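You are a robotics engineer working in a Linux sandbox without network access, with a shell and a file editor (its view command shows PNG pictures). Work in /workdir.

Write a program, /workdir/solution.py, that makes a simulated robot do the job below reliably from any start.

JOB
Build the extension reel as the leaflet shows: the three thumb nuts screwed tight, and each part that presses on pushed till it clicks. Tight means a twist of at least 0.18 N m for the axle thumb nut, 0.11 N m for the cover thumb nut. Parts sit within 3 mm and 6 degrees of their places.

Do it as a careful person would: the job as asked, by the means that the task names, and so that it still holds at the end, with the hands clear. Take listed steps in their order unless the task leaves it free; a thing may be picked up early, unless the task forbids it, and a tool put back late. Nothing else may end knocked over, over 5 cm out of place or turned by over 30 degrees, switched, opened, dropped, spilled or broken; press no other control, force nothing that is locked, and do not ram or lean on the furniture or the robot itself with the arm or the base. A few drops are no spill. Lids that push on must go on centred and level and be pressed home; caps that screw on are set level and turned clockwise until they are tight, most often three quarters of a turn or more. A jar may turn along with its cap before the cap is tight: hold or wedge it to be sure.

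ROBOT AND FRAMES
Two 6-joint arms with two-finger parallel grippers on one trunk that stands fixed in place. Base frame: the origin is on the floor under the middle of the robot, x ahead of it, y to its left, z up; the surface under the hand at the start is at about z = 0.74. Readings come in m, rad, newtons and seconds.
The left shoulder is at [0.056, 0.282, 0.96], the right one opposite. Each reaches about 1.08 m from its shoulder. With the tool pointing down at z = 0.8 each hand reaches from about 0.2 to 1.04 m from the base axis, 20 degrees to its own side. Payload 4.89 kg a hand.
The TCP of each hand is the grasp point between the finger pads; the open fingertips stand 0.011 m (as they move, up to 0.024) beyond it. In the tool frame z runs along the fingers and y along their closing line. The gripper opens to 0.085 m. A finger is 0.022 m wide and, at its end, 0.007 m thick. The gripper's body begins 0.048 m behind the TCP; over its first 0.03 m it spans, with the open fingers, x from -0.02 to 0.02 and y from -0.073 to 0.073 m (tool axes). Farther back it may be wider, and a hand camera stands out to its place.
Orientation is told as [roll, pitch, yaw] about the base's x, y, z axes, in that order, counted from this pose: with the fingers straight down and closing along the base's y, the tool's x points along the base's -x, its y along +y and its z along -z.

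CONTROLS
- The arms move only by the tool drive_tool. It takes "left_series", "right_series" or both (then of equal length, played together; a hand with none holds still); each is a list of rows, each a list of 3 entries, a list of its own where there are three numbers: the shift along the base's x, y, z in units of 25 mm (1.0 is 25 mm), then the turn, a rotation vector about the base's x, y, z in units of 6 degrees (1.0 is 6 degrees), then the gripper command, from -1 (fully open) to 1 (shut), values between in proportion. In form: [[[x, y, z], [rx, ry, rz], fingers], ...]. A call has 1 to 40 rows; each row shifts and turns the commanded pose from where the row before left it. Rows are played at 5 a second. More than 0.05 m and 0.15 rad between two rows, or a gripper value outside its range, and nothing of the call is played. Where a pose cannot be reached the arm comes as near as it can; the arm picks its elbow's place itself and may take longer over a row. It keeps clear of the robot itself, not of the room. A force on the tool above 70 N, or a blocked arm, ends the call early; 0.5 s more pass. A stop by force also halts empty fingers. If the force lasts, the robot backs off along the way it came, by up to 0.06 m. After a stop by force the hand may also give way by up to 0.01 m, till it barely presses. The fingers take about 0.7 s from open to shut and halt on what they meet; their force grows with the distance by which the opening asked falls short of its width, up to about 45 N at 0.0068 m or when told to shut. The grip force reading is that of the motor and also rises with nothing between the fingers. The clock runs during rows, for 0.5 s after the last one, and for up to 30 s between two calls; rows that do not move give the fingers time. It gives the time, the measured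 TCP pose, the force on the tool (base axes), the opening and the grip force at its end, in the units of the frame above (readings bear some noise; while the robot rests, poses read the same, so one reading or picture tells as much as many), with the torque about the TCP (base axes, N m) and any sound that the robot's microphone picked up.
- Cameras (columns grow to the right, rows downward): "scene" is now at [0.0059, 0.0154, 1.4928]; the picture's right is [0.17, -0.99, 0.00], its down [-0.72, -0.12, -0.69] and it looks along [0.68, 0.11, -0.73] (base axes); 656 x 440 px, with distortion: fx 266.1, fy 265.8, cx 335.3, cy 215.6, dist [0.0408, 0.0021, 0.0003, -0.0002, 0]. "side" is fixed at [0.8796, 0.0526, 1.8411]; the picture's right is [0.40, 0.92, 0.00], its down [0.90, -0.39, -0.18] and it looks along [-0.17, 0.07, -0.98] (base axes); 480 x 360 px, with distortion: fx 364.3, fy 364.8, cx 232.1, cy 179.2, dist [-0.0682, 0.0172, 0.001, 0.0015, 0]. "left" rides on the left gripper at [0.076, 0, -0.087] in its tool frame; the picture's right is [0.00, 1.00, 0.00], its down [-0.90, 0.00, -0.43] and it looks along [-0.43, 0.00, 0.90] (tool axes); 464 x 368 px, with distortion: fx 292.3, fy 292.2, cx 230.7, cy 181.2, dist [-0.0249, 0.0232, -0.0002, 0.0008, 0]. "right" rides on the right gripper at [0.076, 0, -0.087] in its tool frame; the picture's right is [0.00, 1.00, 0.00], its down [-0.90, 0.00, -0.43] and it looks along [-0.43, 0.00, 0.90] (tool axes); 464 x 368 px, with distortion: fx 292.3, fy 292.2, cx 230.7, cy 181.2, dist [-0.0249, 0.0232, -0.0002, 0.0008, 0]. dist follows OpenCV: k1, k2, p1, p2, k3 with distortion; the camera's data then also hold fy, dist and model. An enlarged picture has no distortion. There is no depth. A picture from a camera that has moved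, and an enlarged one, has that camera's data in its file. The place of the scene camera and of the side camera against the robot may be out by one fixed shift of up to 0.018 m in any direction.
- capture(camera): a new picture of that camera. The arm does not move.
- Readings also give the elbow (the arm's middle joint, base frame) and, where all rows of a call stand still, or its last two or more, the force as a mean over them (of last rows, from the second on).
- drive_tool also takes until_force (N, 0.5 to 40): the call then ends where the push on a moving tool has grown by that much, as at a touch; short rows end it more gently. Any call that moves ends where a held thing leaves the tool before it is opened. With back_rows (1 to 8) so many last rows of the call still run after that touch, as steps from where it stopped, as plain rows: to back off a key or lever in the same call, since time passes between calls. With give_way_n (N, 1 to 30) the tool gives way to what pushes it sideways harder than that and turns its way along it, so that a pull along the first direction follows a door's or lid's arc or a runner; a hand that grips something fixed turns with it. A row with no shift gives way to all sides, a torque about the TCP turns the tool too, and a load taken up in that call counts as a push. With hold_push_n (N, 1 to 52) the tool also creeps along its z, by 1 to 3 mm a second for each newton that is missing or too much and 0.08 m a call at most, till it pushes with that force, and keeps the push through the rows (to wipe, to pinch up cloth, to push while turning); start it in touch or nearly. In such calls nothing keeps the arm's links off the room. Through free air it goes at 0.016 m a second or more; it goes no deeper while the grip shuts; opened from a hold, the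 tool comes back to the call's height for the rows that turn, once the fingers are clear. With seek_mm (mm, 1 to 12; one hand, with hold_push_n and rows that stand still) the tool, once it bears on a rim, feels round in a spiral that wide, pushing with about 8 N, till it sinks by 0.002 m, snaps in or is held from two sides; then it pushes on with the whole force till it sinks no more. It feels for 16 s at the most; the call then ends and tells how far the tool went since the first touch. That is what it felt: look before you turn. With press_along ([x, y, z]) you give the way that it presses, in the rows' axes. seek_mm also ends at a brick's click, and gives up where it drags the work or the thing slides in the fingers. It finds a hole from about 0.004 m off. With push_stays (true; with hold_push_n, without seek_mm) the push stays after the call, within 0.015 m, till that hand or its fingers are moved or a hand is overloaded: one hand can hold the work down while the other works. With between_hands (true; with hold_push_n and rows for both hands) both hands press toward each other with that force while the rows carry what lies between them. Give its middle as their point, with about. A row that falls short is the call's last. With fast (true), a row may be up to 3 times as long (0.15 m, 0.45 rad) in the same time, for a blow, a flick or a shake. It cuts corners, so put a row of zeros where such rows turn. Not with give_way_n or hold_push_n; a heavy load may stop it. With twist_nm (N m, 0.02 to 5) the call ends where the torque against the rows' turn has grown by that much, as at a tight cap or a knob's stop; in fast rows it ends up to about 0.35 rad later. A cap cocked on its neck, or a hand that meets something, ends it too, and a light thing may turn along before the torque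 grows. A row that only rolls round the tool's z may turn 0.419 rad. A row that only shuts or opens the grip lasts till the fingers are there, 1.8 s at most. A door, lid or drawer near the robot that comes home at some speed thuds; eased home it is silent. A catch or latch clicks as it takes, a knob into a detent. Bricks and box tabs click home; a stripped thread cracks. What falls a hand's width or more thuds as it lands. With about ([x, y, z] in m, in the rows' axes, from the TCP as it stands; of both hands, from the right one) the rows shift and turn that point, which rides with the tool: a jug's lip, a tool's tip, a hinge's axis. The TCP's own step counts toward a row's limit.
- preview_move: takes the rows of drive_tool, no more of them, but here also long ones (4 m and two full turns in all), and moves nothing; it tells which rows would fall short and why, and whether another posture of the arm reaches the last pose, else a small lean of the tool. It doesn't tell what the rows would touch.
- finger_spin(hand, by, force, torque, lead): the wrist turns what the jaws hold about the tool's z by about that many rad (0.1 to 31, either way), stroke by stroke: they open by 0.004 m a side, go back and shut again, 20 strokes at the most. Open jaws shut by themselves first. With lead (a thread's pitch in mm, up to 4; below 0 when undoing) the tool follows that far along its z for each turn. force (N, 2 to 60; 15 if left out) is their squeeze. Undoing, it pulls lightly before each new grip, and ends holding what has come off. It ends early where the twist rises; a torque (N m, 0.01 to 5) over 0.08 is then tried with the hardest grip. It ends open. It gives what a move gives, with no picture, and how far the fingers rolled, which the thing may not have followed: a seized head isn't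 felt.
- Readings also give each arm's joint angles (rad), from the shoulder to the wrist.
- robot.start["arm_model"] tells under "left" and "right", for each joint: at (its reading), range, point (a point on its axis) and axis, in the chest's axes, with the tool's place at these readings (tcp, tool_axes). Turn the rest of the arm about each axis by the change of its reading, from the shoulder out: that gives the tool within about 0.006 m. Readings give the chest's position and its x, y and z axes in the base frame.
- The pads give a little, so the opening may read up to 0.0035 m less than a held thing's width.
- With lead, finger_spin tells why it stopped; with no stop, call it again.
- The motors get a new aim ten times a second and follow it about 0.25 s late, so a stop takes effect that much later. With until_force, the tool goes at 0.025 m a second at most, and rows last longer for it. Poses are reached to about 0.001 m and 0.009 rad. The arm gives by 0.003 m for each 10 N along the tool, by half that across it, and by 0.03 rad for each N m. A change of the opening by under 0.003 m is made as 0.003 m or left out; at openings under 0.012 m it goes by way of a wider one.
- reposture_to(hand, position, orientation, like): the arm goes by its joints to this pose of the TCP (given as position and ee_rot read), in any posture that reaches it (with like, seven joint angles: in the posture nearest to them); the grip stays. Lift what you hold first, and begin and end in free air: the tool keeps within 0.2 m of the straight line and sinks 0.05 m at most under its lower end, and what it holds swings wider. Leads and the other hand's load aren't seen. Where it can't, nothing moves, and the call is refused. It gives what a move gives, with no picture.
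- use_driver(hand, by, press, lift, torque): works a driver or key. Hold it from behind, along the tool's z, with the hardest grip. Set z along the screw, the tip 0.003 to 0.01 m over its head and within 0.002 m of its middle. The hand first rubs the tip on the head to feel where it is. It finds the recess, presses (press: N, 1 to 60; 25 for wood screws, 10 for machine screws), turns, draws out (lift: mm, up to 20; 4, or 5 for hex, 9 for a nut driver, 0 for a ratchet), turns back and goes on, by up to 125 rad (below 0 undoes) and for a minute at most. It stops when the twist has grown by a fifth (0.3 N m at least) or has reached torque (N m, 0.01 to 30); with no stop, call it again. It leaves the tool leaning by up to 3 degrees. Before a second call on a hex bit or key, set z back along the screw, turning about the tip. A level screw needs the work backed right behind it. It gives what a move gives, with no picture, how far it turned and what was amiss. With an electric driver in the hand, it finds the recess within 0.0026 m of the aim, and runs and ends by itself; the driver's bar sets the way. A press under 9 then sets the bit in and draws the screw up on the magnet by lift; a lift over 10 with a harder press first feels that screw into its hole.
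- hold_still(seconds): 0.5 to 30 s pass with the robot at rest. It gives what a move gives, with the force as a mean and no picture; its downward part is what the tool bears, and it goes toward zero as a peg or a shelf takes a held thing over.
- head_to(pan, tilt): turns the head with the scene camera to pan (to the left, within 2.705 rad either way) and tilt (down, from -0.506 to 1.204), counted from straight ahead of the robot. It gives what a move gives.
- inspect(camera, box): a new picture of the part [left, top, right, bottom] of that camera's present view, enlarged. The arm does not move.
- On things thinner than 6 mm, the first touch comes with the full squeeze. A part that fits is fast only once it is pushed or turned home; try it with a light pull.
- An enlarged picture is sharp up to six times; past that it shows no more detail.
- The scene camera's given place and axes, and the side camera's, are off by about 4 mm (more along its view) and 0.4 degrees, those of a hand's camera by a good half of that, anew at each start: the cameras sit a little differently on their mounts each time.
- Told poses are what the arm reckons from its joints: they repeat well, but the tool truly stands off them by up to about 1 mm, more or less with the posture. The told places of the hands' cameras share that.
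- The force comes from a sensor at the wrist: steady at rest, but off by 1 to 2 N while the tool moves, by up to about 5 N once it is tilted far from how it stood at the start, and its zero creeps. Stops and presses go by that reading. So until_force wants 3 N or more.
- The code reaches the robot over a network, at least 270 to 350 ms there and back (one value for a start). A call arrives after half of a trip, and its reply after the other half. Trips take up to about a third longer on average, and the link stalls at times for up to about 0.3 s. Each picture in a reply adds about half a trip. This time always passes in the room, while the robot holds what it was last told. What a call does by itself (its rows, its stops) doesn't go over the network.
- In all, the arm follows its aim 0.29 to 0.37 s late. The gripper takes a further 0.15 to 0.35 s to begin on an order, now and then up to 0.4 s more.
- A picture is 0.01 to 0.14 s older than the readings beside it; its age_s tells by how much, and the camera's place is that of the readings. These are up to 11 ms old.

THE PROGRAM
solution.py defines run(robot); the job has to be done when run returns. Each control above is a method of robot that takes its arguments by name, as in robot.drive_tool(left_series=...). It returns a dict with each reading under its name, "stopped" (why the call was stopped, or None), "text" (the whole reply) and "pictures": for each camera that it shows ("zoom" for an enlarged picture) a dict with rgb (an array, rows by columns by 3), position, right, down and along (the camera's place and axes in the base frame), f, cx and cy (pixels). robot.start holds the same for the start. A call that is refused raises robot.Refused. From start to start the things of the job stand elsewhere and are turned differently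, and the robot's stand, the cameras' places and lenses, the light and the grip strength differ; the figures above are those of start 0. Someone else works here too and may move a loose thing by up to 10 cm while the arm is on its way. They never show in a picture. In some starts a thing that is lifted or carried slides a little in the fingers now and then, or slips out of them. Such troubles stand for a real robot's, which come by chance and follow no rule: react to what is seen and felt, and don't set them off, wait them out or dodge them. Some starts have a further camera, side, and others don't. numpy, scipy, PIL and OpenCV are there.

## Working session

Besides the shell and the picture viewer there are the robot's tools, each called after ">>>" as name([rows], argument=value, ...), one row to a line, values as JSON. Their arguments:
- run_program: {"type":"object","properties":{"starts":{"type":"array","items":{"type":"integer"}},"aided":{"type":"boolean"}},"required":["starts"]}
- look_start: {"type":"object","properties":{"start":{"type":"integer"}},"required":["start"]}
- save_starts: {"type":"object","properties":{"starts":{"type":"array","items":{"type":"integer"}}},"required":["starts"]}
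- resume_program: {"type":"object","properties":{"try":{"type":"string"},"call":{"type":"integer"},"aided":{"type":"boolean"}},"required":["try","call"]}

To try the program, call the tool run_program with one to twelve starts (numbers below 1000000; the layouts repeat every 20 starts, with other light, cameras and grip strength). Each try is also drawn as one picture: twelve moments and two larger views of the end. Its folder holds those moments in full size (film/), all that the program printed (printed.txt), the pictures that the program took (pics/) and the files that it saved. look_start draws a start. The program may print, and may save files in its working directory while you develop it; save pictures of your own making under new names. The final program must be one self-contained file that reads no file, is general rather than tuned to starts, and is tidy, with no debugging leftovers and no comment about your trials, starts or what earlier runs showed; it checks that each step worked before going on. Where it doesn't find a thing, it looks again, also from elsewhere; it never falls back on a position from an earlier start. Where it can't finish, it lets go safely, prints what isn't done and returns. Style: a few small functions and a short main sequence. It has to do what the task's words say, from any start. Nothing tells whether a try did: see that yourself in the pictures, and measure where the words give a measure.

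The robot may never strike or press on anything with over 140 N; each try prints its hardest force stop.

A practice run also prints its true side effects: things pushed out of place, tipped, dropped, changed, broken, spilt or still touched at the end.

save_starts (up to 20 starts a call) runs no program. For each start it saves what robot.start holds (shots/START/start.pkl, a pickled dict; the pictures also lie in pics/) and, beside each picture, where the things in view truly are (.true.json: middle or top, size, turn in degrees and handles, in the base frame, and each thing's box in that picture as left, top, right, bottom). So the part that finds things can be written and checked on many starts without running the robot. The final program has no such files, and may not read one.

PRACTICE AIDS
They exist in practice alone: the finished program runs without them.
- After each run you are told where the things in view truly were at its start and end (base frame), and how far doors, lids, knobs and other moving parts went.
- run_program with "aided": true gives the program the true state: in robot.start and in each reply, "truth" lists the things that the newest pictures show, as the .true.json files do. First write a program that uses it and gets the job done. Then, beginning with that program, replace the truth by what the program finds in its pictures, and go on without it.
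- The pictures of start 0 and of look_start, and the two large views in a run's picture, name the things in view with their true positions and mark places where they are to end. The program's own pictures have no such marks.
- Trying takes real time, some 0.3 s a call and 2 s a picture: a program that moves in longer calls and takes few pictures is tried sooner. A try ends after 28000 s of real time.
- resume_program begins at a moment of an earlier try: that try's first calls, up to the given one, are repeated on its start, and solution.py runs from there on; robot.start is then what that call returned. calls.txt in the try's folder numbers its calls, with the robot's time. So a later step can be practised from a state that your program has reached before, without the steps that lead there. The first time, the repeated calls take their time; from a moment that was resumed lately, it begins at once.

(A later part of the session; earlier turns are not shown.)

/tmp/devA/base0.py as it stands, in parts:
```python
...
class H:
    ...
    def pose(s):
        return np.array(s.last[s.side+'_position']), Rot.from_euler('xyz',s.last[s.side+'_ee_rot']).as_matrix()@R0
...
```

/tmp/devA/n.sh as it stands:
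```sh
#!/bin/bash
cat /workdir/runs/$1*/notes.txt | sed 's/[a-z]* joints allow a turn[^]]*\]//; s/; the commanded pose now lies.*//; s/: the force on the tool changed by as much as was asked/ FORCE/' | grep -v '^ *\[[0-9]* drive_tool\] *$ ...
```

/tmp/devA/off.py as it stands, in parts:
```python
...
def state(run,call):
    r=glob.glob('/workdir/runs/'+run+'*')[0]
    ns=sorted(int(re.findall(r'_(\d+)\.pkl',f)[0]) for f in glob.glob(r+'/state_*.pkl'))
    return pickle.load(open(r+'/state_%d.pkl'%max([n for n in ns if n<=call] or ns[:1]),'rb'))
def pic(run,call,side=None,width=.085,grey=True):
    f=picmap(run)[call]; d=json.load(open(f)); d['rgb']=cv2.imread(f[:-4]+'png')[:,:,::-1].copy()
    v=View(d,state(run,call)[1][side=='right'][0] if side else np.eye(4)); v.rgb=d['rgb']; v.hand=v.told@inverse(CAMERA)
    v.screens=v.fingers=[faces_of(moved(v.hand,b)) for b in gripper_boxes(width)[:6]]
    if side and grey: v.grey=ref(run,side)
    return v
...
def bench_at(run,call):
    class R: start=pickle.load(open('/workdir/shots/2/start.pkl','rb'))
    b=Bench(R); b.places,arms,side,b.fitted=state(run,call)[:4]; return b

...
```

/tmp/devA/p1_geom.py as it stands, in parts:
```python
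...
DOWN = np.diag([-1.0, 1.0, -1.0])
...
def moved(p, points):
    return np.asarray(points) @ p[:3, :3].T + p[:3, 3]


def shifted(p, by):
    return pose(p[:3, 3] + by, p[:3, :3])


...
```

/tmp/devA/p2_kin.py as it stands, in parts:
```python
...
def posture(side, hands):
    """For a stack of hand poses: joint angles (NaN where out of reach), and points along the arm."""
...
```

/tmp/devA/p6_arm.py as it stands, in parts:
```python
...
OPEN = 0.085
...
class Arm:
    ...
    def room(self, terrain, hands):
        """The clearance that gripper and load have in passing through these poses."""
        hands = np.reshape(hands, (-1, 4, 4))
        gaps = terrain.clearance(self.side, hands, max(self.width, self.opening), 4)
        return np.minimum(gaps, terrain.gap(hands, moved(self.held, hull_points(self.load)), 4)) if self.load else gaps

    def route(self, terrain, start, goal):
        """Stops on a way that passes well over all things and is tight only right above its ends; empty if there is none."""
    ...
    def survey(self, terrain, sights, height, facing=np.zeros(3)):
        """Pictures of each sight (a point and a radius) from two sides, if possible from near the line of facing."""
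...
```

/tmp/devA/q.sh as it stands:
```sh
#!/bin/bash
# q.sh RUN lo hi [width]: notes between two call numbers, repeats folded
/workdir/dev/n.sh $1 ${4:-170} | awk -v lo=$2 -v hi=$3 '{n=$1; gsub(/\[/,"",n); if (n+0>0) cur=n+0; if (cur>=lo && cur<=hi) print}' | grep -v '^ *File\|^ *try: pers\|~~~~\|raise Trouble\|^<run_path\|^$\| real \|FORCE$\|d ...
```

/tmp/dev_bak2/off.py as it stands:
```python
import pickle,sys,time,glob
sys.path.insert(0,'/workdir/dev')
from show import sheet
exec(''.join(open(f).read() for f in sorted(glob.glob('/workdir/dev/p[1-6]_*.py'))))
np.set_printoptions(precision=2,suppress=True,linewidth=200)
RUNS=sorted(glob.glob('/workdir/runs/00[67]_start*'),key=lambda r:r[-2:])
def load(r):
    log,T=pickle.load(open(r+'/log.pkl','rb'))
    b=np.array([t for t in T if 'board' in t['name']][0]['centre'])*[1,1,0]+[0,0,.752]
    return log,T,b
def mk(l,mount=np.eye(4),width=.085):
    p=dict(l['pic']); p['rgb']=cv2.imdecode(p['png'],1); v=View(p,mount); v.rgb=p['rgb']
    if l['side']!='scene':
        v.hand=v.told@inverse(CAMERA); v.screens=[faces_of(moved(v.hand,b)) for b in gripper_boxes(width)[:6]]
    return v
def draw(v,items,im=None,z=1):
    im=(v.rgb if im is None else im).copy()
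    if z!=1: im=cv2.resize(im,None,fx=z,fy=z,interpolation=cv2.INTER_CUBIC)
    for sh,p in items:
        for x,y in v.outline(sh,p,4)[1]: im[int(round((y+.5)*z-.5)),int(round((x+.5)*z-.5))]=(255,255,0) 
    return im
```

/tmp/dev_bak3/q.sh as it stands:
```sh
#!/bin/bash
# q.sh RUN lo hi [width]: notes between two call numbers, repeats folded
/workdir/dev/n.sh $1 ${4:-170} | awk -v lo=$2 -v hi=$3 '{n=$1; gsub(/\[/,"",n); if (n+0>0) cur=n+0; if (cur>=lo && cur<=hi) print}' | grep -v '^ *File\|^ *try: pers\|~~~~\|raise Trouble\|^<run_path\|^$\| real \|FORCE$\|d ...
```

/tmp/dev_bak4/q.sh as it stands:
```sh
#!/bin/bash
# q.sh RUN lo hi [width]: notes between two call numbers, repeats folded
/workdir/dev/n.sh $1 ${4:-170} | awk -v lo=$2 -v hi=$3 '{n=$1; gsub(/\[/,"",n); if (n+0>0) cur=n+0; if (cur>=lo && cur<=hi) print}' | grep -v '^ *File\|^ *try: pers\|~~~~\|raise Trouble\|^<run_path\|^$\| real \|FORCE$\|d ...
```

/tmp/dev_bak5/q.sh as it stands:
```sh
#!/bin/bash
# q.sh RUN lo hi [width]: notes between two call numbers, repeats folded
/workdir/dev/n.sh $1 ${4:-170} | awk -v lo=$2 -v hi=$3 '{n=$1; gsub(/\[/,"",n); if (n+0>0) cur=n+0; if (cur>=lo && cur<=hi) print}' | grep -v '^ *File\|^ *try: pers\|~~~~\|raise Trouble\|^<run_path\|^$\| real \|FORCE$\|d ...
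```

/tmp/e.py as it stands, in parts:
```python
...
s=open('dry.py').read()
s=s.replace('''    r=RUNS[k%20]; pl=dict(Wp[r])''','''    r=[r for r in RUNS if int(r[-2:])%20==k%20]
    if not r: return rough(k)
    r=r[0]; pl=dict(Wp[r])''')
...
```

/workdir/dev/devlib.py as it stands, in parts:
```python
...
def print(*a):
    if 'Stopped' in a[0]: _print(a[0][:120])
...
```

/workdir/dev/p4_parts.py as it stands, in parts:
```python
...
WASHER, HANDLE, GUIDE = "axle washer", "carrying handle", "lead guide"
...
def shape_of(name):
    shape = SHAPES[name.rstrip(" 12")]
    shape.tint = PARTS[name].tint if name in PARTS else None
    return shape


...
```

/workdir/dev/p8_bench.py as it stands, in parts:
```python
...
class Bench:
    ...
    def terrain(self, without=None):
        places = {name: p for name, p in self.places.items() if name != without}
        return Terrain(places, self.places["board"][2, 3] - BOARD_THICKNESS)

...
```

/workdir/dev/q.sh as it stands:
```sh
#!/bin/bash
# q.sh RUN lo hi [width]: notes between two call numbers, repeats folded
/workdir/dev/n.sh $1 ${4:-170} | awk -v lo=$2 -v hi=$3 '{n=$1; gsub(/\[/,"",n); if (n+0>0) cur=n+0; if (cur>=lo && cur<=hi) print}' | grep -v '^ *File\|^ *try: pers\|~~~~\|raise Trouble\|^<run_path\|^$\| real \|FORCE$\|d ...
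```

```bash
cd /workdir/dev; sed -n 1,290p p9_*.py
```

```text
# ---------------------------------------------------------------- carrying

LEDGE = 3.7     # how far (mm) the washer's middle stays inside the board's edges when it overhangs a corner
LAST = [0] # DEV


def meeting(bench, giver):
    """The handle's pose while it passes from hand to hand, over the table."""
    return pose([min(bench.places["board"][0, 3] - 0.12, 0.64), -0.08 * MIRROR[giver.side][1, 1], 0.96], turn(Y * 0.7))


def crowding(terrain, name, points, level, rooms):
    """For each of these widths of room around a part: whether something higher than the level is within it at each point."""
    return np.array([terrain.height(points, round((shape_of(name).radius + room) / CELL)) > level + 3 * MM for room in rooms])


def board_points(bench):
    return moved(bench.places["board"], np.mgrid[-0.115:0.116:0.023, -0.36:0.361:0.02, :1].reshape(3, -1).T)


def in_easy_reach(arms, points):
    hands = np.array([pose(point + 0.08 * Z, DOWN) for point in points])
    return np.any([posture(arm.side, hands)[0][:, 2] > 0.65 for arm in arms], axis=0)


def free_spots(bench, name, near):
    """Places on the board in reach of an arm that can fit the part: two with room for it near a point, then the roomiest."""
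    points, terrain, seats = board_points(bench), bench.terrain(name), turned_alike(name, bench.seat(name))
    arms = [arm for arm in bench.arms if any(np.isfinite(target_costs(arm, terrain, name, seats, grips, width, True)).any()
                                             for width, grips, _ in grips_on(name))]
    crowded = crowding(terrain, name, points, points[0, 2], (0.01, 0.03, 0.05, 0.07, 0.1))
    costs = [9, 0.6, 0.2] @ crowded[:3] + 2 * ~in_easy_reach(arms or bench.arms, points)
    distances = np.linalg.norm(points - near, axis=1)
    nearest = points[np.argmin(costs + distances)]
    second = points[np.argmin(costs + distances + (np.linalg.norm(points - nearest, axis=1) < 0.08))]
    return nearest, second, points[np.argmin(costs + [0.2, 0.2] @ crowded[3:] + 0.2 * distances + np.abs(points[:, 0] - 0.66))]


def resting_on(name, spot, rotation):
    """The pose in which a part, so turned, rests with its middle over the spot."""
    shape = shape_of(name)
    return pose(spot - rotation @ shape.middle * [1, 1, 0] - Z * (shape.points @ rotation[2]).min(), rotation)


def standing_on(name, spots):
    return np.array([resting_on(name, spot, turn(Z * yaw)) for spot in spots for yaw in np.radians(np.arange(0, 360, 22.5))])


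def giving_move(arm, terrain, p, target):
    """The grip on the lying handle from which the other hand can take it upright."""
    side, moves = MIRROR[arm.side][1, 1], []
    for width, grips, costs in end_grips_on(HANDLE):
        for flip in turned_alike(HANDLE, pose()):
            turned = flip @ grips
            suits = (turned[:, 1, 3] * side > 0) & (turned[:, 1, 0] * side > 0.5) & (turned[:, 0, 2] > 0.9) & (turned[:, 1, 2] * side < 0.01)
            for start in turned_alike(HANDLE, p):
                totals = hand_costs(arm, terrain, start @ turned[suits], width) + costs[suits] + 2 * turned[suits, 1, 2] * side
                moves += [Move(total, arm, width, grip, start, target) for total, grip in zip(totals, turned[suits]) if np.isfinite(total)]
    return min(moves, key=lambda move: move.cost, default=None)


def plan(bench, name, arms):
    """The next move toward a part's seat: onto it, else upright onto the board, else onto its side, else out into the open."""
    p, terrain, ways = bench.places[name], bench.terrain(name), grips_on(name)
    seats = turned_alike(name, bench.seat(name))
    stuck = np.linalg.norm(difference(p, seats[0])[:2]) < 0.015
    if tilt_of(p) < 40 and not stuck and (move := best_move(arms, terrain, name, p, seats, True, ways)):
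        return move, "seat"
    if name == HANDLE and (moves := [move for arm in arms if (move := giving_move(arm, terrain, p, meeting(bench, arm)))]):
        return min(moves, key=lambda move: move.cost), "hand over"
    spots = free_spots(bench, name, p[:3, 3])
    if move := best_move(arms, terrain, name, p, standing_on(name, spots), False, ways):
        return move, "stand"
    sides = [turn(Z * yaw) @ turn(Y * tilt) @ spin for yaw in np.radians(np.arange(90, 271, 30))
             for tilt in (1.57, 1.8) for spin in spins(Z, 180 if name == HANDLE else 90)]
    for kind, rotations in (("lay", sides), ("shift", spins(Z, 30) @ p[:3, :3])):
        targets = np.array([resting_on(name, spots[-1], rotation) for rotation in rotations])
        if move := best_move(arms, terrain, name, p, targets, False, ways + end_grips_on(name) + spare_grips_on(name)):
            return move, kind
    return None, "push"


def corner_ways(bench, terrain, start):
    """Points to push the washer to, and what it takes from each to have it overhang a corner where it can be gripped."""
    corners = moved(bench.places["board"], oblong(300 - 2 * LEDGE, 800 - 2 * LEDGE, 0))
    points = np.vstack([moved(bench.places["board"], np.mgrid[-0.138:0.14:0.023, -0.388:0.39:0.0243, :1].reshape(3, -1).T), corners])
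    seats = turned_alike(WASHER, bench.seat(WASHER))
    moves = [best_move(bench.arms, terrain, WASHER, pose(corner), seats, True, grips_on(WASHER)) for corner in corners]
    costs = np.r_[np.full(len(points) - 4, np.inf), [0.3 * move.cost if move else np.inf for move in moves]]
    ways = points - points[:, None]
    lengths = np.linalg.norm(ways, axis=2) + 1e-9
    tracks = np.linspace(points[:, None] - 0.04 * ways / lengths[..., None], points, 30, axis=2)
    blocked = (terrain.height(tracks, 10) > start[2] + 3 * MM) | (terrain.height(tracks, 16) > start[2] + 0.036)
    steps = np.where(blocked.any(2) | (terrain.height(tracks[:, :, 0]) < start[2] - 3 * MM), np.inf, 0.3 + lengths)
    steps[:, -4:][lengths[:, -4:] > 0.08] = np.inf
    for _ in range(4):
        costs = np.minimum(costs, (steps + costs).min(1))
    costs[-4:][np.linalg.norm(corners - start, axis=1) > 0.085] = np.inf
    return points, costs


def roomy_ways(name, terrain, start):
    """Points to push a part to, and how cramped it is at each."""
    points = start + [spin @ X * far for spin in spins(Z, 10) for far in (0.015, 0.03, 0.05)]
    cramped = [0.3, 0.2, 0.1] @ crowding(terrain, name, points, start[2], (0.005, 0.015, 0.03))
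    return points, cramped + (terrain.height(points) < start[2] - 3 * MM)


def best_push(bench, name, arms):
    """A straight push with the narrow side of the shut fingers: the arm, its pose against the part, and the way."""
    p, terrain = bench.places[name], bench.terrain(name)
    points = moved(p, hull_points(name))
    start = np.r_[moved(p, shape_of(name).middle)[:2], points[:, 2].min()]
    goals, costs = corner_ways(bench, terrain, start) if name == WASHER else roomy_ways(name, terrain, start)
    ways, points = (goals - start) * [1, 1, 0], points - start
    costs += 0.9 * np.linalg.norm(ways, axis=1)
    for way in ways[np.argsort(costs)[:np.isfinite(costs).sum()]]:
        steps = np.linspace(0, 1, 30)[:, None] * way
        if terrain.gap(np.array([pose(start + step) for step in steps]), points * [0.8, 0.8, 1], 0).min() < -2 * MM:
            continue
        place = start + unit(way) * ((points @ unit(way)).min() - 11 * MM) + fingertip(0) * Z
        for arm, sense in itertools.product(arms, (-1, 1)):
            hand = pose(place, turn(Z * np.arctan2(*sense * way[1::-1])) @ DOWN)
            hands = [shifted(hand, step) for step in (-SLACK * unit(way), *steps)]
            if terrain.height(hands[0][:3, 3]) > start[2] - 2 * MM and terrain.clearance(arm.side, hands, 0, 0).min() > -1.5 * MM:
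                return arm, hand, way
    raise Trouble(f"the {name} can be neither gripped nor pushed where it lies")


def push_aside(bench, name):
    """Pushes a part that cannot be gripped where it lies along the surface."""
    middle = moved(bench.places[name], shape_of(name).middle)
    arm, _, way = best_push(bench, name, sorted(bench.arms, key=lambda arm: arm is not bench.arm_for(middle)))
    if name == WASHER:
        bench.find_corner(arm, middle + way)
    bench.measure(arm, name)
    _, hand, way = best_push(bench, name, [arm])
    note('PUSH', name, arm.side, hand[:3, 3] * 1e3, way * 1e3, np.degrees(yaw_of(hand @ pose(rotation=DOWN)))) # DEV
    above = shifted(hand, 0.04 * Z - SLACK * unit(way))
    arm.opening = 0.0
    arm.travel(bench.terrain(), above)
    arm.settle(above)
    if arm.feel(-0.034 * Z, 5, 5 * MM) or not arm.feel(-0.012 * Z, 3, MM):
        raise Trouble(f"the fingertips found no footing beside the {name}")
    arm.feel((hand[:3, 3] + way - arm.hand[:3, 3]) * [1, 1, 0], 10, 5 * MM)
    note('  pushed', (arm.hand[:3, 3] - hand[:3, 3] - way) * 1e3, arm.read('contact_force')) # DEV
    bench.places[name] = shifted(bench.places[name], (arm.hand[:3, 3] - hand[:3, 3]) * [1, 1, 0])
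    arm.shift(0.05 * Z - SLACK * unit(way))


def close_on(bench, arm, name, p, width):
    """Shuts the fingers on a part at pose p."""
    arm.fingers(width - 8 * MM)
    note('grip', name, width * 1e3, arm.width * 1e3, arm.read('finger_force'), arm.read('contact_force')) # DEV
    if abs(arm.width - width) > 4 * MM:
        arm.fingers(width + SLACK)
        raise Trouble(f"the fingers missed the {name}")
    arm.load, arm.held = name, inverse(arm.hand) @ p
    bench.forget(name)


def holds(arm):
    return arm.load is not None and arm.width > arm.opening + 3 * MM


def way_out(hand):
    """The steepest direction in which the pads slide along a part."""
    return unit(Z - hand[:3, 1] * hand[2, 1])


def take(bench, name, move):
    """Grips a part and lifts it."""
    arm, shape, hand = move.arm, shape_of(name), move.start @ move.grip
    out = way_out(hand)
    arm.opening = move.width + SLACK
    arm.travel(bench.terrain(), shifted(hand, 0.055 * out))
    views = [arm.look(moved(move.start, shape.middle), shape.radius + 0.01)]
    bench.screen(views, name, move.start)
    p = refine(shape, move.start, views, freedom((1, 1, 0.05), 0.01))
    note('pregrasp', difference(p, move.start)[:3] * 1e3, support(shape, p, views)) # DEV
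    if support(shape, p, views)[0] < 0.35:
        raise Trouble(f"the {name} is not where it was")
    arm.shift(hand[:3, 3] + 0.035 * out - arm.hand[:3, 3])
    if arm.feel(hand[:3, 3] - arm.hand[:3, 3], 5, 5 * MM) and np.linalg.norm(hand[:3, 3] - arm.hand[:3, 3]) > 2.5 * MM:
        raise Trouble(f"the fingers met something on their way to the {name}")
    close_on(bench, arm, name, move.start, move.width)
    if arm.shift(0.05 * out):
        raise Trouble(f"the {name} did not come up with the hand")


def check_hold(arm):
    """Looks at the part in the fingers and notes how it sits there now."""
    name, shape, before = arm.load, shape_of(arm.load), arm.hand @ arm.held
    if not holds(arm):
        raise Trouble(f"the {name} slipped out of the fingers")
    views = [arm.look(moved(before, shape.middle), shape.radius + 0.008)]
    before = arm.hand @ arm.held
    sight = turn_onto(Z, unit(moved(before, shape.middle) - views[0].camera[:3, 3]))
    p = refine(shape, before, views, freedom((1, 1, 0.1), 1, sight))
    if support(shape, p, views)[0] < 0.55 or np.linalg.norm(difference(p, before)[:3] @ arm.hand[:3, [0, 2]]) > 1 * MM:
        swings = [turn(arm.hand[:3, 1] * angle) @ before[:3, :3] for angle in np.radians(np.arange(-30, 31, 5))]
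        loose = freedom(1, (1, 6, 2), arm.hand[:3, :3]) + freedom((0, 0, 4), 0)
        tries = [before, guess(shape, swings, moved(before, shape.middle), views, 6 * MM, 6 * MM)]
        tries = [refine(shape, q, views, loose, (2, 1.2, 0.7, 0.7, 0.4, 0.25)) for q in tries]
        p = max([p, *tries], key=lambda q: support(shape, q, views)[1] - np.abs(difference(q, before)) @ np.repeat([2 / MM, 50], 3))
        note('SLID', [support(shape, q, views) for q in tries]) # DEV
    d = difference(inverse(arm.hand) @ p, arm.held) # DEV
    note('hold', d[:3] * 1e3, np.degrees(d[3:]), support(shape, p, views), arm.width * 1e3) # DEV
    snap(views[0], [(shape, p)], 'hold', before) # DEV
    if support(shape, p, views)[0] < 0.35:
        raise Trouble(f"the {name} does not sit in the fingers as it should")
    arm.held = inverse(arm.hand) @ p


def bring_over(bench, arm, target):
    """Brings the part in the fingers to a pose in the air."""
    for _ in range(2):
        arm.travel(bench.terrain(), target @ inverse(arm.held))
        check_hold(arm)
        if np.linalg.norm(difference(arm.hand @ arm.held, target)[:3]) < 2 * MM:
            return


def release(bench, arm):
    """Opens the fingers a little and draws them off the part."""
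    bench.places[arm.load], arm.load = arm.hand @ arm.held, None
    arm.fingers(arm.width + SLACK)
    arm.shift(0.05 * way_out(arm.hand), 0.01)


def set_down(bench, arm, target):
    bring_over(bench, arm, shifted(target, 0.035 * Z))
    arm.move(shifted(target, 0.015 * Z) @ inverse(arm.held))
    arm.feel(-0.021 * Z, 3, 2 * MM)
    note('set down', difference(arm.hand @ arm.held, target)[:3] * 1e3) # DEV
    if (arm.hand @ arm.held)[2, 3] > target[2, 3] + 6 * MM:
        raise Trouble(f"something is in the way of the {arm.load}")
    release(bench, arm)


def press(bench, arm, name, depth):
    """Pushes ever harder till it clicks, or the hand has sunk by more than a depth."""
    level = arm.hand[2, 3]
    for force in (10, 16, 22, 28, 34, 40, 46, 52):
        if not arm.clicked and arm.hand[2, 3] > level - depth:
            arm.push(force)
            note('  press', force, (arm.hand[2, 3] - level) * 1e3, arm.read('contact_force'), arm.clicked) # DEV
    if arm.clicked:
        bench.fast.add(name)


def insert(bench, arm, seat):
    """Brings the part in the fingers into its place."""
    name, part = arm.load, PARTS[arm.load]
    seat = most_like(name, bench.seat(name), seat)

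    def height():
        if arm.reading is not LAST[0]: LAST[0] = arm.reading; note('  at', difference(arm.hand @ arm.held, seat)[:3] * 1e3, arm.read('contact_force')) # DEV
        return ((arm.hand @ arm.held)[2, 3] - seat[2, 3]) / MM

    bring_over(bench, arm, shifted(seat, (part.entry + 25) * MM * Z))
    ready = shifted(seat, (part.entry + 5) * MM * Z) @ inverse(arm.held)
    arm.move(ready)
    arm.settle(ready)
    arm.clicked = False
    arm.feel(-(part.entry + 10) * MM * Z, 4, 2 * MM)
    if height() > part.entry - 2.5:
        arm.push(12, 3, seek_mm=3)
    if height() > part.entry - 2 or not holds(arm):
        raise Trouble(f"the {name} does not go into its place")
    if height() < -4 and not arm.clicked:
        raise Trouble(f"the place for the {name} is not where it was")
    if part.finish == "press":
        press(bench, arm, name, (height() + 3.5) * MM)
        height()
    elif part.finish == "lay" and height() > 1.5:
        arm.push(20)
        height()
    reached = shifted(seat, max(height(), 0) * MM * Z)
    release(bench, arm)
    bench.places[name] = reached
    bench.fitted.append(name)


def hand_over(bench, giver, meeting_pose):
    """Passes the handle to the other hand, which gets it by its sides and seats it, or else stands it up."""
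    taker = bench.arms[giver is bench.arms[0]]
    side = MIRROR[taker.side][1, 1]
```

```bash
cd /workdir/dev; sed -n 291,600p p9_*.py; cat devlib.py build.py
```

```text
    (across, grips, costs), = grips_on(HANDLE)
    grips, costs = np.vstack([flip @ grips for flip in turned_alike(HANDLE, pose())]), np.tile(costs, 2)
    suits = (grips[:, 1, 3] * side > 8 * MM) & (grips[:, 1, 0] * side > 0.5) & (grips[:, 1, 2] * side < -0.3)
    suits &= np.isfinite(posture(taker.side, meeting_pose @ grips @ pose(-0.16 * Z))[0][:, 0])
    for put, targets in ((insert, turned_alike(HANDLE, bench.seat(HANDLE))),
                         (set_down, standing_on(HANDLE, free_spots(bench, HANDLE, meeting_pose[:3, 3])))):
        totals = target_costs(taker, bench.terrain(), HANDLE, targets, grips[suits], across, put is insert) + costs[suits, None]
        if np.isfinite(totals).any():
            break
    grip, target = np.unravel_index(totals.argmin(), totals.shape)
    bring_over(bench, giver, meeting_pose)
    p, shape = giver.hand @ giver.held, shape_of(HANDLE)
    hand = p @ grips[suits][grip]
    note('handover', totals.min(), grips[suits][grip][:3, 2:].T, inverse(giver.held)[:3, 2:].T) # DEV
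    taker.opening = across + 3 * SLACK
    taker.travel(bench.terrain(), hand @ pose(-0.15 * Z))
    taker.move(hand @ pose(-0.06 * Z))
    views = [taker.look(moved(p, shape.middle), 0.07)]
    q = refine(shape, refine(shape, p, views, freedom(2, 1), (2,), 5 * MM), views, freedom(1.5, 1))
    note('taker sees', difference(q, p)[:3] * 1e3, np.degrees(difference(q, p)[3:]), support(shape, q, views)) # DEV
    snap(views[0], [(shape, q)], 'taker') # DEV
    p = q
    if taker.feel((p @ grips[suits][grip])[:3, 3] - taker.hand[:3, 3], 6, 5 * MM):
        raise Trouble("the hands met")
    close_on(bench, taker, HANDLE, p, across)
    giver.load = None
    giver.fingers(giver.width + 2 * SLACK)
    giver.shift(-0.1 * giver.hand[:3, 2])
    bench.use(taker)
    put(bench, taker, targets[target])


def bring(bench, name):
    """Takes a part one move nearer to its seat."""
    move, kind = plan(bench, name, bench.arms)
    if kind == "push":
        return push_aside(bench, name)
    if kind in ("seat", "hand over"):
        bench.measure_seat(move.arm if kind == "seat" else bench.arms[move.arm is bench.arms[0]], name)
    bench.measure(move.arm, name)
    move, now = plan(bench, name, [move.arm])
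    if move: note('PLAN', name, move.arm.side, kind, now, move.cost, 'lean', 180 - tilt_of(move.grip), 'pick', 180 - tilt_of(move.start @ move.grip), 'tips', moved(move.grip, [0, 0, fingertip(move.width)]) * 1e3) # DEV
    if now == kind:
        take(bench, name, move)
        {"seat": insert, "hand over": hand_over}.get(kind, set_down)(bench, move.arm, move.target)


def let_go(bench, arm):
    """Gets a hand clear; what it holds is put down on the board as it hangs."""
    name, p = arm.load, arm.hand @ arm.held
    if holds(arm):
        bench.use(arm)
        target = resting_on(name, free_spots(bench, name, p[:3, 3])[0], p[:3, :3])
        if arm.room(bench.terrain(), arm.hand) < 0.02:
            arm.shift(0.04 * Z)
        with contextlib.suppress(Trouble):
            arm.travel(bench.terrain(), shifted(target, 0.05 * Z) @ inverse(arm.held))
        arm.feel((target[2, 3] - 0.015 - (arm.hand @ arm.held)[2, 3]) * Z, 4)
        return release(bench, arm)
    if name:
        bench.hints[name], arm.load = moved(p, shape_of(name).middle), None
    if arm is bench.active and arm.room(bench.terrain(), arm.hand) < 0.02:
        arm.fingers(arm.width + SLACK / 2)
        arm.shift(0.05 * way_out(arm.hand))
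    elif arm is not bench.active and np.linalg.norm(difference(arm.hand, arm.home)[:3]) > 0.02:
        arm.shift(-0.08 * arm.hand[:3, 2])
        arm.travel(bench.terrain(), arm.home)


# ---------------------------------------------------------------- making fast

def sits(bench, name, height):
    """Whether a part was seen in its place, at most so high (mm) above its seat."""
    seat = bench.seat(name)
    bench.places[name] = most_like(name, bench.places[name], seat)
    off = difference(bench.places[name], seat)
    if name in bench.fitted: note('standing', name, off[:3] * 1e3, np.degrees(off[3:])) # DEV
    turned = np.linalg.norm(off[3:5 if PARTS[name].alike == ROUND else 6])
    return np.linalg.norm(off[:2]) < 3 * MM and -2.5 < off[2] / MM < height and turned < np.radians(6)


def hover(bench, name, height, width, turns, roll=0.0, leans=(0,)):
    """Brings a hand, pointing down, 0.04 m over the pose in which its fingertips are at a height on a part's axis.

    Of so many turns about that axis it takes one that is free and has the wrist near a roll."""
    p, others, options = levelled(bench.places[name]), bench.terrain(name), []
    for arm, lean, k in itertools.product(bench.arms, leans, range(turns)):
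        rotation = turn(-Y * lean) @ p[:3, :3] @ turn(Z * 2 * np.pi * k / turns) @ DOWN
        corners = np.vstack(gripper_boxes(width)[:2]) @ rotation.T
        stance = pose(moved(p, height * Z) - corners[corners[:, 2] < corners[:, 2].min() + MM].mean(0), rotation)
        angles, room = posture(arm.side, shifted(stance, 0.04 * Z))[0][0], others.clearance(arm.side, stance, width)[0]
        cost = 0.2 * abs(angles[5] * MIRROR[arm.side][1, 1] - roll) + 3 * max(0.6 - angles[2], 0) + 100 * max(3 * MM - room, 0) + 8 * lean
        if np.isfinite(cost):
            options.append((cost + (arm is not bench.active), arm, shifted(stance, 0.04 * Z)))
    if not options:
        raise Trouble(f"the {name} is out of reach")
    _, arm, goal = min(options, key=lambda option: option[0])
    bench.use(arm)
    arm.opening = width and width + SLACK
    arm.travel(bench.terrain(), goal)
    arm.settle(goal)
    return arm


def come_down(arm, name):
    """Lowers a hovering hand around a part."""
    level = arm.hand[2, 3] - 0.04
    if arm.feel(-0.04 * Z, 5, 5 * MM) and arm.hand[2, 3] > level + 2.5 * MM:
        raise Trouble(f"the fingers met something on their way to the {name}")


def press_home(bench, name):
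    """Presses on a part with the fingertips, which pass on both sides of the cutout's pin; tells whether they bore on it."""
    top, gap = (22 * MM, 2 * MM) if name == "thermal cutout" else (shape_of(name).points[:, 2].max(), 0)
    arm = hover(bench, name, top, gap, 2 if gap else 4, leans=(0, 0.2, 0.4))
    arm.clicked = False
    arm.shift(-0.03 * Z)
    touched = arm.feel(-0.015 * Z, 4, 2 * MM)
    if touched:
        press(bench, arm, name, PARTS[name].entry * MM)
    arm.shift(0.05 * Z)
    return touched


def screw_tight(bench, name):
    """Runs a nut down its thread, then tightens it while pressing the reel onto the board; tells whether it is tight."""
    part = PARTS[name]
    arm = hover(bench, name, part.zone[0] * MM, part.widths[1] * MM, ROUND, 2.0)
    come_down(arm, name)
    bench.fast.add(name)
    for _ in range(6):
        arm.reading = bench.robot.finger_spin(hand=arm.side, by=31, force=15, torque=0.07, lead=part.pitch)
        note('spun', difference(arm.hand, bench.seat(name))[:3] * 1e3, arm.width * 1e3) # DEV
        if "twist" in arm.reading["text"]:
            break
    arm.opening = arm.width
    arm.play([np.r_[0, 0, 0, 0, 0, 0.4]] * int(max(0, (1.5 - arm.roll) / 0.4)) + [REST])
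    zero, twist = arm.read("wrist_torque")[2], 0.0
    arm.fingers(0)
    note('  shut', arm.width * 1e3, arm.read('contact_force'), arm.read('wrist_torque'), zero) # DEV
    arm.push(10, 3)
    for _ in range(20):
        arm.play([np.r_[0, 0, 0, 0, 0, -0.02]] * 2, hold_push_n=10)
        twist = arm.read("wrist_torque")[2] - zero
        note('  twist', np.degrees(yaw_of(arm.hand @ pose(rotation=DOWN))), twist, arm.hand[2, 3] * 1e3, arm.read('contact_force')) # DEV
        if twist > 1.7 * part.twist:
            break
    arm.fingers(part.widths[1] * MM + SLACK)
    arm.shift(0.05 * Z)
    bench.places[name] = bench.seat(name)
    bench.find_reel(arm)
    return twist > 1.7 * part.twist


def align_drum(bench):
    """Turns the drum in the shell till it stands as the leaflet shows."""
    bench.find_reel(bench.active)
    name = bench.rotor()
    part = PARTS[name]
    bench.places[name] = most_like(name, bench.places[name], bench.places["shell"])
    angle = yaw_of(inverse(bench.places[name]) @ bench.places["shell"])
    note('ALIGN', name, np.degrees(angle)) # DEV
    if abs(angle) < np.radians(2.5):
        return True
    arm = hover(bench, name, (part.zone[0] + 2) * MM, part.widths[1] * MM, 4 // part.alike, -angle / 2)
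    come_down(arm, name)
    arm.fingers(part.widths[1] * MM - 2 * MM)
    count = int(abs(angle) / 0.06) + 1
    arm.play([np.r_[0, 0, 0, Z * angle / count]] * count + [REST] * 2)
    arm.fingers(part.widths[1] * MM + SLACK)
    arm.shift(0.05 * Z)
    return False


def fit(bench, name):
    """Does the next thing that a part needs; tells whether it is in its place and fast now."""
    part = PARTS[name]
    entered = 2 if part.finish == "lay" else part.entry - 2
    if name not in bench.places:
        bench.search(name)
    if name not in bench.fitted and not sits(bench, name, entered):
        bring(bench, name)
        return False
    bench.fitted += [name] * (name not in bench.fitted)
    keep(bench, name + ' in')  # DEV
    bench.measure_fitted(name)
    if not sits(bench, name, entered) and name not in bench.fast:
        bench.fitted.remove(name)
        return False
    if part.finish == "lay" or (part.finish == "press" and name in bench.fast and sits(bench, name, 1.8)):
        return True
    if not (screw_tight if part.finish == "screw" else press_home)(bench, name):
        return False
    bench.measure_fitted(name)
    return sits(bench, name, 2.5)


def set_up(bench):
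    """Finds the shell, the cameras' seats, the room and the loose parts."""
    for arm in bench.arms:
        if not bench.places:
            arm.move(arm.home)
    bench.use(None)
    bench.find_shell()
    views = []
    for arm in bench.arms:
        bench.calibrate(arm)
        views += bench.overview(arm)
    bench.find_room(views)
    bench.find_parts(views)
    keep(bench, 'found') # DEV
    return True


def free_hands(bench):
    for arm in sorted(bench.arms, key=holds) if bench.places else ():
        let_go(bench, arm)


def persist(bench, step, *arguments):
    """Repeats a step till it reports success; after a mishap it lets go, and after every third it looks all over."""
    mishaps, shaken = 0, False
    for arm in bench.arms:
        arm.shunned = []
    for _ in range(20):
        try:
            if shaken:
                free_hands(bench)
                if mishaps % 3 == 0 and step is not set_up:
                    bench.find_reel(bench.active)
                    bench.take_stock(0.0)
            shaken = False
            if step(bench, *arguments):
                return
        except (Trouble, ValueError, bench.robot.Refused) as trouble:
            print(f"Trying again, as {trouble}.")
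            note('TROUBLE', trouble if isinstance(trouble, Trouble) else traceback.format_exc()[-700:]) # DEV
            mishaps, shaken = mishaps + 1, True
            for arm in bench.arms:
                arm.shunned += [arm.goal] * (arm is bench.active and (arm.load is None or holds(arm)))
            if mishaps == 9:
                break
    raise Hopeless("all attempts at this step came to nothing")


def run(robot):
    robot = Rec(robot) # DEV
    bench = Bench(robot)
    steps = {"finding the parts": (set_up,)}
    for name in PARTS:
        if name in ("drum cover", "thermal cutout"):
            steps[f"turning the drum straight for the {name}"] = (align_drum,)
        steps[f"fitting the {name}"] = (fit, name)
    steps["turning the drum straight"] = (align_drum,)
    if STATE: restore(bench, STATE, steps) # DEV
    try:
        for label, step in list(steps.items()):
            persist(bench, *step)
            del steps[label]
            keep(bench, label, steps) # DEV
    except Hopeless as reason:
        note('FAILED', reason) # DEV
        print(f"Stopped, as {reason}. Not done: {', '.join(steps)}.")
    with contextlib.suppress(Trouble):
        free_hands(bench)
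        bench.use(None)
    note('END', len(steps), 'real', time.time() - T0) # DEV


import pickle, time, re, traceback
T0 = time.time()
_print = print
def print(*a):
    if 'Stopped' in a[0]: _print(a[0][:120])
np.set_printoptions(precision=2, suppress=True, linewidth=250)
LOG = open('notes.txt', 'w')
class Rec:
    """dev: counts calls, keeps truth and zoom pictures"""
    def __init__(s, robot): s._r = robot; s.start = robot.start; s.n = 0; s.t = 0; s.log = []; s.truth = robot.start.get('truth'); Rec.me = s; s.fix()
    def fix(s):
        if STATE:
            s.n = STATE_N
            s.start = dict(s.start, pictures={c: s.capture(camera=c)['pictures'][c] for c in ('left', 'right', 'scene')})
    def __getattr__(s, n):
        f = getattr(s._r, n)
        if not callable(f) or n == 'Refused': return f
        def g(**k):
            s.n += 1
            r = f(**k); s.t = r.get('time_s', s.t); s.last = r
            if n == 'inspect' and r.get('heard'): LOG.write('SOUND %s\n' % r['heard'])
            if n == 'inspect': s.truth = r.get('truth')
            elif r.get('stopped') or n not in ('drive_tool', 'capture') or 'hold_push_n' in k or re.search('sound|heard|click|thud|crack', r['text']):
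                LOG.write('   [%d %s] %s\n' % (s.n, n, ' | '.join(l for l in r['text'].split('\n') if not re.match(r'(left|right)_|chest|head|time_s', l)))); LOG.flush()
            return r
        return g
def note(*a):
    def f(x):
        if isinstance(x, tuple): return '(' + ' '.join(map(f, x)) + ')'
        if isinstance(x, (float, np.floating)): return '%.2f' % x
        return str(x)
    LOG.write('%d %.0fs ' % (Rec.me.n, Rec.me.t) + ' '.join(map(f, a)) + '\n'); LOG.flush()
def keep(bench, tag, steps=None):
    if steps is not None: keep.left = list(steps)
    if tag == STOP: raise Hopeless('asked to stop')
    pickle.dump((bench.places, [(a.mount, a.skew, a.opening, a.grey) for a in bench.arms], bench.active and bench.active.side, bench.fitted, bench.fast, bench.hints, getattr(keep, 'left', None)), open('state_%d.pkl' % Rec.me.n, 'wb')); note('KEPT', tag)
def restore(bench, blob, steps):
    import base64
    bench.places, arms, side, bench.fitted, bench.fast, bench.hints, left = pickle.loads(base64.b64decode(blob))
    for a, (a.mount, a.skew, a.opening, a.grey) in zip(bench.arms, arms):
        if a.side == side: bench.active = a
    for k in list(steps):
        if k not in left: del steps[k]
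SHOTS = []
def snap(view, items, tag='', prior=None):
    im = np.clip(view.image * 1.3, 0, 255).astype(np.uint8)
    for sh, p in items:
        for x, y in view.outline(sh, p, 6)[1]: im[int(round(y)), int(round(x))] = (255, 255, 0)
    cv2.putText(im, '%d %s' % (Rec.me.n, tag), (4, 14), 0, 0.45, (0, 255, 0))
    cv2.imwrite('s_%04d_%03d.jpg' % (Rec.me.n, len(SHOTS)), im[:, :, ::-1])
    SHOTS.append((Rec.me.n, tag, [k for k in SHAPES if SHAPES[k] is items[0][0]], items[0][1], prior)); pickle.dump(SHOTS, open('snaps.pkl', 'wb'))
import sys,glob,re,base64
# build.py final | build.py MAIN [state.pkl]
src=''.join(open(f).read() for f in sorted(glob.glob('/workdir/dev/p[1-9]_*.py')))
if sys.argv[1]=='final': src=''.join(l for l in src.splitlines(True) if '# DEV' not in l)
else:
    src+=open('/workdir/dev/devlib.py').read()
    src+='\nSTATE=%r\n'%(base64.b64encode(open(sys.argv[2],'rb').read()) if len(sys.argv)>2 else None)
    src+='STATE_N=%s\n'%(re.findall(r'state_(\d+)',sys.argv[2])[0] if len(sys.argv)>2 else 0)
    src+='STOP=%r\n'%__import__('os').environ.get('STOP')
    if sys.argv[1]!='dev': src+=''.join(open('/workdir/dev/'+m+'.py').read() for m in sys.argv[1].split('+'))
open('/workdir/solution.py','w').write(src); compile(src,'solution.py','exec'); print(len(src.splitlines()),'lines')
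```

```bash
cd /workdir/dev; ls ../runs/027_start84 | head -60; grep -n -E "^(39[0-9]|40[0-9]|41[0-9]) " ../runs/027_start84/calls.txt | cut -c1-260; ./q.sh 027_start84 380 420 220
```

```text
calls.txt
film
film.png
notes.txt
pics
printed.txt
s_0069_000.jpg
s_0074_001.jpg
s_0079_002.jpg
s_0084_003.jpg
s_0088_004.jpg
s_0092_005.jpg
s_0097_006.jpg
s_0101_007.jpg
s_0106_008.jpg
s_0111_009.jpg
s_0127_010.jpg
s_0131_011.jpg
s_0136_012.jpg
s_0140_013.jpg
s_0144_014.jpg
s_0163_015.jpg
s_0167_016.jpg
s_0171_017.jpg
s_0179_018.jpg
s_0189_019.jpg
s_0189_020.jpg
s_0193_021.jpg
s_0197_022.jpg
s_0205_023.jpg
s_0207_024.jpg
s_0220_025.jpg
s_0220_026.jpg
s_0224_027.jpg
s_0228_028.jpg
s_0236_029.jpg
s_0246_030.jpg
s_0246_031.jpg
s_0250_032.jpg
s_0254_033.jpg
s_0262_034.jpg
s_0274_035.jpg
s_0274_036.jpg
s_0308_037.jpg
s_0312_038.jpg
s_0318_039.jpg
s_0318_040.jpg
s_0332_041.jpg
s_0336_042.jpg
s_0342_043.jpg
s_0342_044.jpg
s_0349_045.jpg
s_0354_046.jpg
s_0362_047.jpg
s_0365_048.jpg
s_0372_049.jpg
s_0383_050.jpg
s_0387_051.jpg
s_0395_052.jpg
snaps.pkl
390:390 1069.3 s drive_tool
391:391 1071.7 s drive_tool
392:392 1074.2 s drive_tool
393:393 1075.9 s drive_tool
394:394 1082.2 s drive_tool
395:395 1082.4 s inspect
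396:396 1084.0 s drive_tool
397:397 1087.4 s drive_tool
398:398 1089.6 s drive_tool
399:399 1091.8 s drive_tool
400:400 1094.0 s drive_tool
401:401 1096.2 s drive_tool
402:402 1098.6 s drive_tool
403:403 1100.6 s drive_tool
383 1053s follow shell [ 1.37 -0.72 -0.81] -0.11 (0.77 1132.38)
387 1063s measure carrying handle left [ 1.96 -0.21 0.77] tilt 0.00 (0.81 511.71)
387 1063s PLAN carrying handle left seat seat 0.95 lean 0.00 pick 0.00 tips [ 0. 0. 18.]
389 1067s pregrasp [-0.09 0.07 -0. ] (0.87 271.79)
392 1074s grip carrying handle 20.00 20.00 49.4 [ 0.2 0.7 -0.7]
395 1082s hold [ 0.29 -0.58 0.22] [-0.28 0.44 0.28] (0.60 107.43) 20.00
397 1087s at [-0.28 0.19 1.36] [-0.2 0.1 1. ]
398 1090s press 10 -0.30 [-0.2 0. 9.5] False
399 1092s press 16 -0.60 [-2. 1.1 14.8] False
400 1094s press 22 -0.70 [-3.9 2. 21.5] False
 [401 drive_tool] | heard: snap
401 1096s press 28 -1.80 [-6.6 3.3 26.8] True
401 1096s at [ 0.28 -0.01 -0.44] [-6.6 3.3 26.8]
403 1101s KEPT carrying handle in
403 1101s TROUBLE the left arm found no free way
403 1101s KEPT carrying handle in
403 1101s TROUBLE the left arm found no free way
403 1101s KEPT carrying handle in
403 1101s TROUBLE the left arm found no free way
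403 1101s KEPT carrying handle in
403 1101s TROUBLE the left arm found no free way
403 1101s KEPT carrying handle in
403 1101s TROUBLE the left arm found no free way
403 1101s KEPT carrying handle in
403 1101s TROUBLE the left arm found no free way
403 1101s KEPT carrying handle in
403 1101s TROUBLE the left arm found no free way
403 1101s FAILED all attempts at this step came to nothing
```

```bash
cd /workdir/dev; cat > t20.py <<'E'
from off import *
b=bench_at('027_start84',403)
st=state('027_start84',403)
arm=b.arms[0]; arm.mount,arm.skew,arm.opening,arm.grey=st[1][0]
v=pic('027_start84',395,'left')
print(v.hand, posture('left',v.hand)[0])
h=shifted(v.hand,[0,0,0.0096])
print(posture('left',h)[0])
T=b.terrain()
Arm.hand=property(lambda s:h); Arm.width=property(lambda s:0.028)
arm.opening=OPEN
print('room',arm.room(T,h))
for dz in (0,.003,.005,.01,.02,.03,.05): print(dz,posture('left',shifted(h,[0,0,dz]))[0],arm.room(T,shifted(h,[0,0,dz])))
print(b.places['leaflet'],b.places['shell'])
print(arm.route(T,h,arm.home))
print(arm.route(T,h,pose([0.6, 0.2, 1.0], DOWN)))
E
OMP_NUM_THREADS=1 python3 t20.py
```

```text
[[ 0.1   0.99 -0.    0.87]
 [ 0.99 -0.1   0.    0.02]
 [ 0.   -0.   -1.    0.84]
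 [ 0.    0.    0.    1.  ]] [[ 0.31  1.24  0.37  1.6   1.57 -1.36]]
[[ 0.31  1.24  0.35  1.58  1.57 -1.36]]
room [0.04]
0 [[ 0.31  1.24  0.35  1.58  1.57 -1.36]] [0.04]
0.003 [[ 0.31  1.24  0.34  1.57  1.57 -1.36]] [0.04]
0.005 [[ 0.31  1.24  0.33  1.57  1.57 -1.36]] [0.04]
0.01 [[ 0.31  1.24  0.32  1.56  1.57 -1.36]] [0.05]
0.02 [[nan nan nan nan nan nan]] [-1.]
0.03 [[nan nan nan nan nan nan]] [-1.]
0.05 [[nan nan nan nan nan nan]] [-1.]
[[ 1.    0.    0.    0.92]
 [-0.    1.    0.    0.03]
 [-0.   -0.    1.    0.74]
 [ 0.    0.    0.    1.  ]] [[ 0.99  0.1  -0.    0.74]
 [-0.1   0.99  0.    0.03]
 [ 0.   -0.    1.    0.75]
 [ 0.    0.    0.    1.  ]]
[array([[-1.  ,  0.  ,  0.  ,  0.45],
       [ 0.  ,  1.  ,  0.  ,  0.5 ],
       [ 0.  ,  0.  , -1.  ,  1.05],
       [ 0.  ,  0.  ,  0.  ,  1.  ]])]
[array([[-1. ,  0. ,  0. ,  0.6],
       [ 0. ,  1. ,  0. ,  0.2],
       [ 0. ,  0. , -1. ,  1. ],
       [ 0. ,  0. ,  0. ,  1. ]])]
```

```bash
cd /workdir/dev; cat >> t20.py <<'E'
def tr(s,terrain,goal):
    print('goal',goal,posture('left',goal)[0],s.room(terrain,goal)); print('direct',len(s.route(terrain,s.hand,goal)))
    for easy in (pose([0.6, 0.2, 1.0], DOWN), s.home): print('easy',len(s.route(terrain,easy,goal)))
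    for d in (0.005,0.01,.02,.04):
        print(d,[posture('left',shifted(goal,d*v))[0][0,2] for v in (X,-X,Y,-Y,Z,-Z)],[s.room(terrain,shifted(goal,d*v))[0] for v in (X,-X,Y,-Y,Z,-Z)])
    global G; G=goal
Arm.travel=tr; Arm.look=lambda *a:None
name=HANDLE; shape=shape_of(name); middle=moved(b.places[name],shape.middle)
arm.survey(T,[(middle, shape.radius + 0.012), (middle, max(0.07, shape.radius))],0.045+0.8*shape.radius)
E
OMP_NUM_THREADS=1 python3 t20.py | tail -32
```

```text
 [ 0.   -0.    1.    0.75]
 [ 0.    0.    0.    1.  ]]
[array([[-1.  ,  0.  ,  0.  ,  0.45],
       [ 0.  ,  1.  ,  0.  ,  0.5 ],
       [ 0.  ,  0.  , -1.  ,  1.05],
       [ 0.  ,  0.  ,  0.  ,  1.  ]])]
[array([[-1. ,  0. ,  0. ,  0.6],
       [ 0. ,  1. ,  0. ,  0.2],
       [ 0. ,  0. , -1. ,  1. ],
       [ 0. ,  0. ,  0. ,  1. ]])]
goal [[-0.67  0.69  0.26  0.84]
 [ 0.69  0.71 -0.13  0.03]
 [-0.28  0.09 -0.96  0.87]
 [ 0.    0.    0.    1.  ]] [[ 0.29  0.9   1.06  2.25  1.52 -0.48]] [0.05]
direct 1
easy 1
easy 1
0.005 [np.float64(1.0331990508494435), np.float64(1.0768363912498813), np.float64(1.06601062298471), np.float64(1.0442407486304135), np.float64(1.0511928164224171), np.float64(1.0590998448955204)] [np.float64(0.05176623219124077), np.float64(0.04929588029898713), np.float64(0.03386945423390242), np.float64(0.04929588029898713), np.float64(0.05429588029898713), np.float64(0.04429588029898712)]
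0.01 [np.float64(1.0106943475237646), np.float64(1.0980226274744382), np.float64(1.0765669749887499), np.float64(1.0330161270967542), np.float64(1.0469659642028866), np.float64(1.0627825843256118)] [np.float64(0.050562434827403635), np.float64(0.04929588029898713), np.float64(0.033212103348150945), np.float64(0.05176623219124077), np.float64(0.059295880298987136), np.float64(0.03929588029898712)]
0.02 [np.float64(0.9641552893688962), np.float64(1.1392455036564133), np.float64(1.0970476424805842), np.float64(1.0098567751785517), np.float64(1.0379585160596296), np.float64(1.0696123140230227)] [np.float64(0.0502337593845279), np.float64(0.04929588029898713), np.float64(0.033212103348150945), np.float64(0.05022511671103547), np.float64(0.06929588029898714), np.float64(0.02929588029898711)]
0.04 [np.float64(0.8638013746788196), np.float64(1.2176171082962288), np.float64(1.1356028441432309), np.float64(0.9604953706664623), np.float64(1.0176828774458677), np.float64(1.0811566249511424)] [np.float64(0.056195989511975464), np.float64(0.05237811125939762), np.float64(0.04066874848670665), np.float64(0.05022106359519074), np.float64(0.08929588029898716), np.float64(0.009295880298987091)]
goal [[ 0.7  -0.7   0.13  0.86]
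 [-0.7  -0.71 -0.07  0.02]
 [ 0.14 -0.05 -0.99  0.88]
 [ 0.    0.    0.    1.  ]] [[0.3  1.01 0.78 1.94 1.55 2.66]] [0.06]
direct 1
easy 1
easy 1
0.005 [np.float64(0.7490488520851991), np.float64(0.8066560964053521), np.float64(0.7925102724068569), np.float64(0.7638435348871495), np.float64(0.7722604482119685), np.float64(0.7842455733543658)] [np.float64(0.05675092117508651), np.float64(0.05753022970999133), np.float64(0.05692576786192938), np.float64(0.05675092117508651), np.float64(0.061750921175086515), np.float64(0.051750921175086506)]
0.01 [np.float64(0.7185403034902639), np.float64(0.8339892379542971), np.float64(0.8062597095047324), np.float64(0.7488848173728724), np.float64(0.765887681512871), np.float64(0.7898674964696156)] [np.float64(0.05675092117508651), np.float64(0.05582168476303817), np.float64(0.05709197187527992), np.float64(0.05675092117508651), np.float64(0.06675092117508652), np.float64(0.0467509211750865)]
0.02 [np.float64(0.6533211006382117), np.float64(0.8861654836200675), np.float64(0.8326797483300699), np.float64(0.7175948976143188), np.float64(0.7523549375618378), np.float64(0.8003914452757777)] [np.float64(0.05675956384857894), np.float64(0.05582168476303817), np.float64(0.051060392815263755), np.float64(0.05675092117508651), np.float64(0.07675092117508653), np.float64(0.03675092117508649)]
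0.04 [np.float64(0.4982106637477743), np.float64(0.9823520468453022), np.float64(0.8816088337479902), np.float64(0.6486313180630409), np.float64(0.7219614214604394), np.float64(0.8186612684042475)] [np.float64(0.066049364969337), np.float64(0.05582168476303817), np.float64(0.051060392815263755), np.float64(0.05675092117508651), np.float64(0.09675092117508655), np.float64(0.016750921175086475)]
```

```bash
cd /workdir/dev; cat > ../solution.py <<'E'
import pickle
def run(robot):
    pickle.dump({k:v for k,v in robot.start.items() if k!='pictures'},open('reading.pkl','wb'))
    print(robot.start['text'])
E
```

```text
(no output)
```

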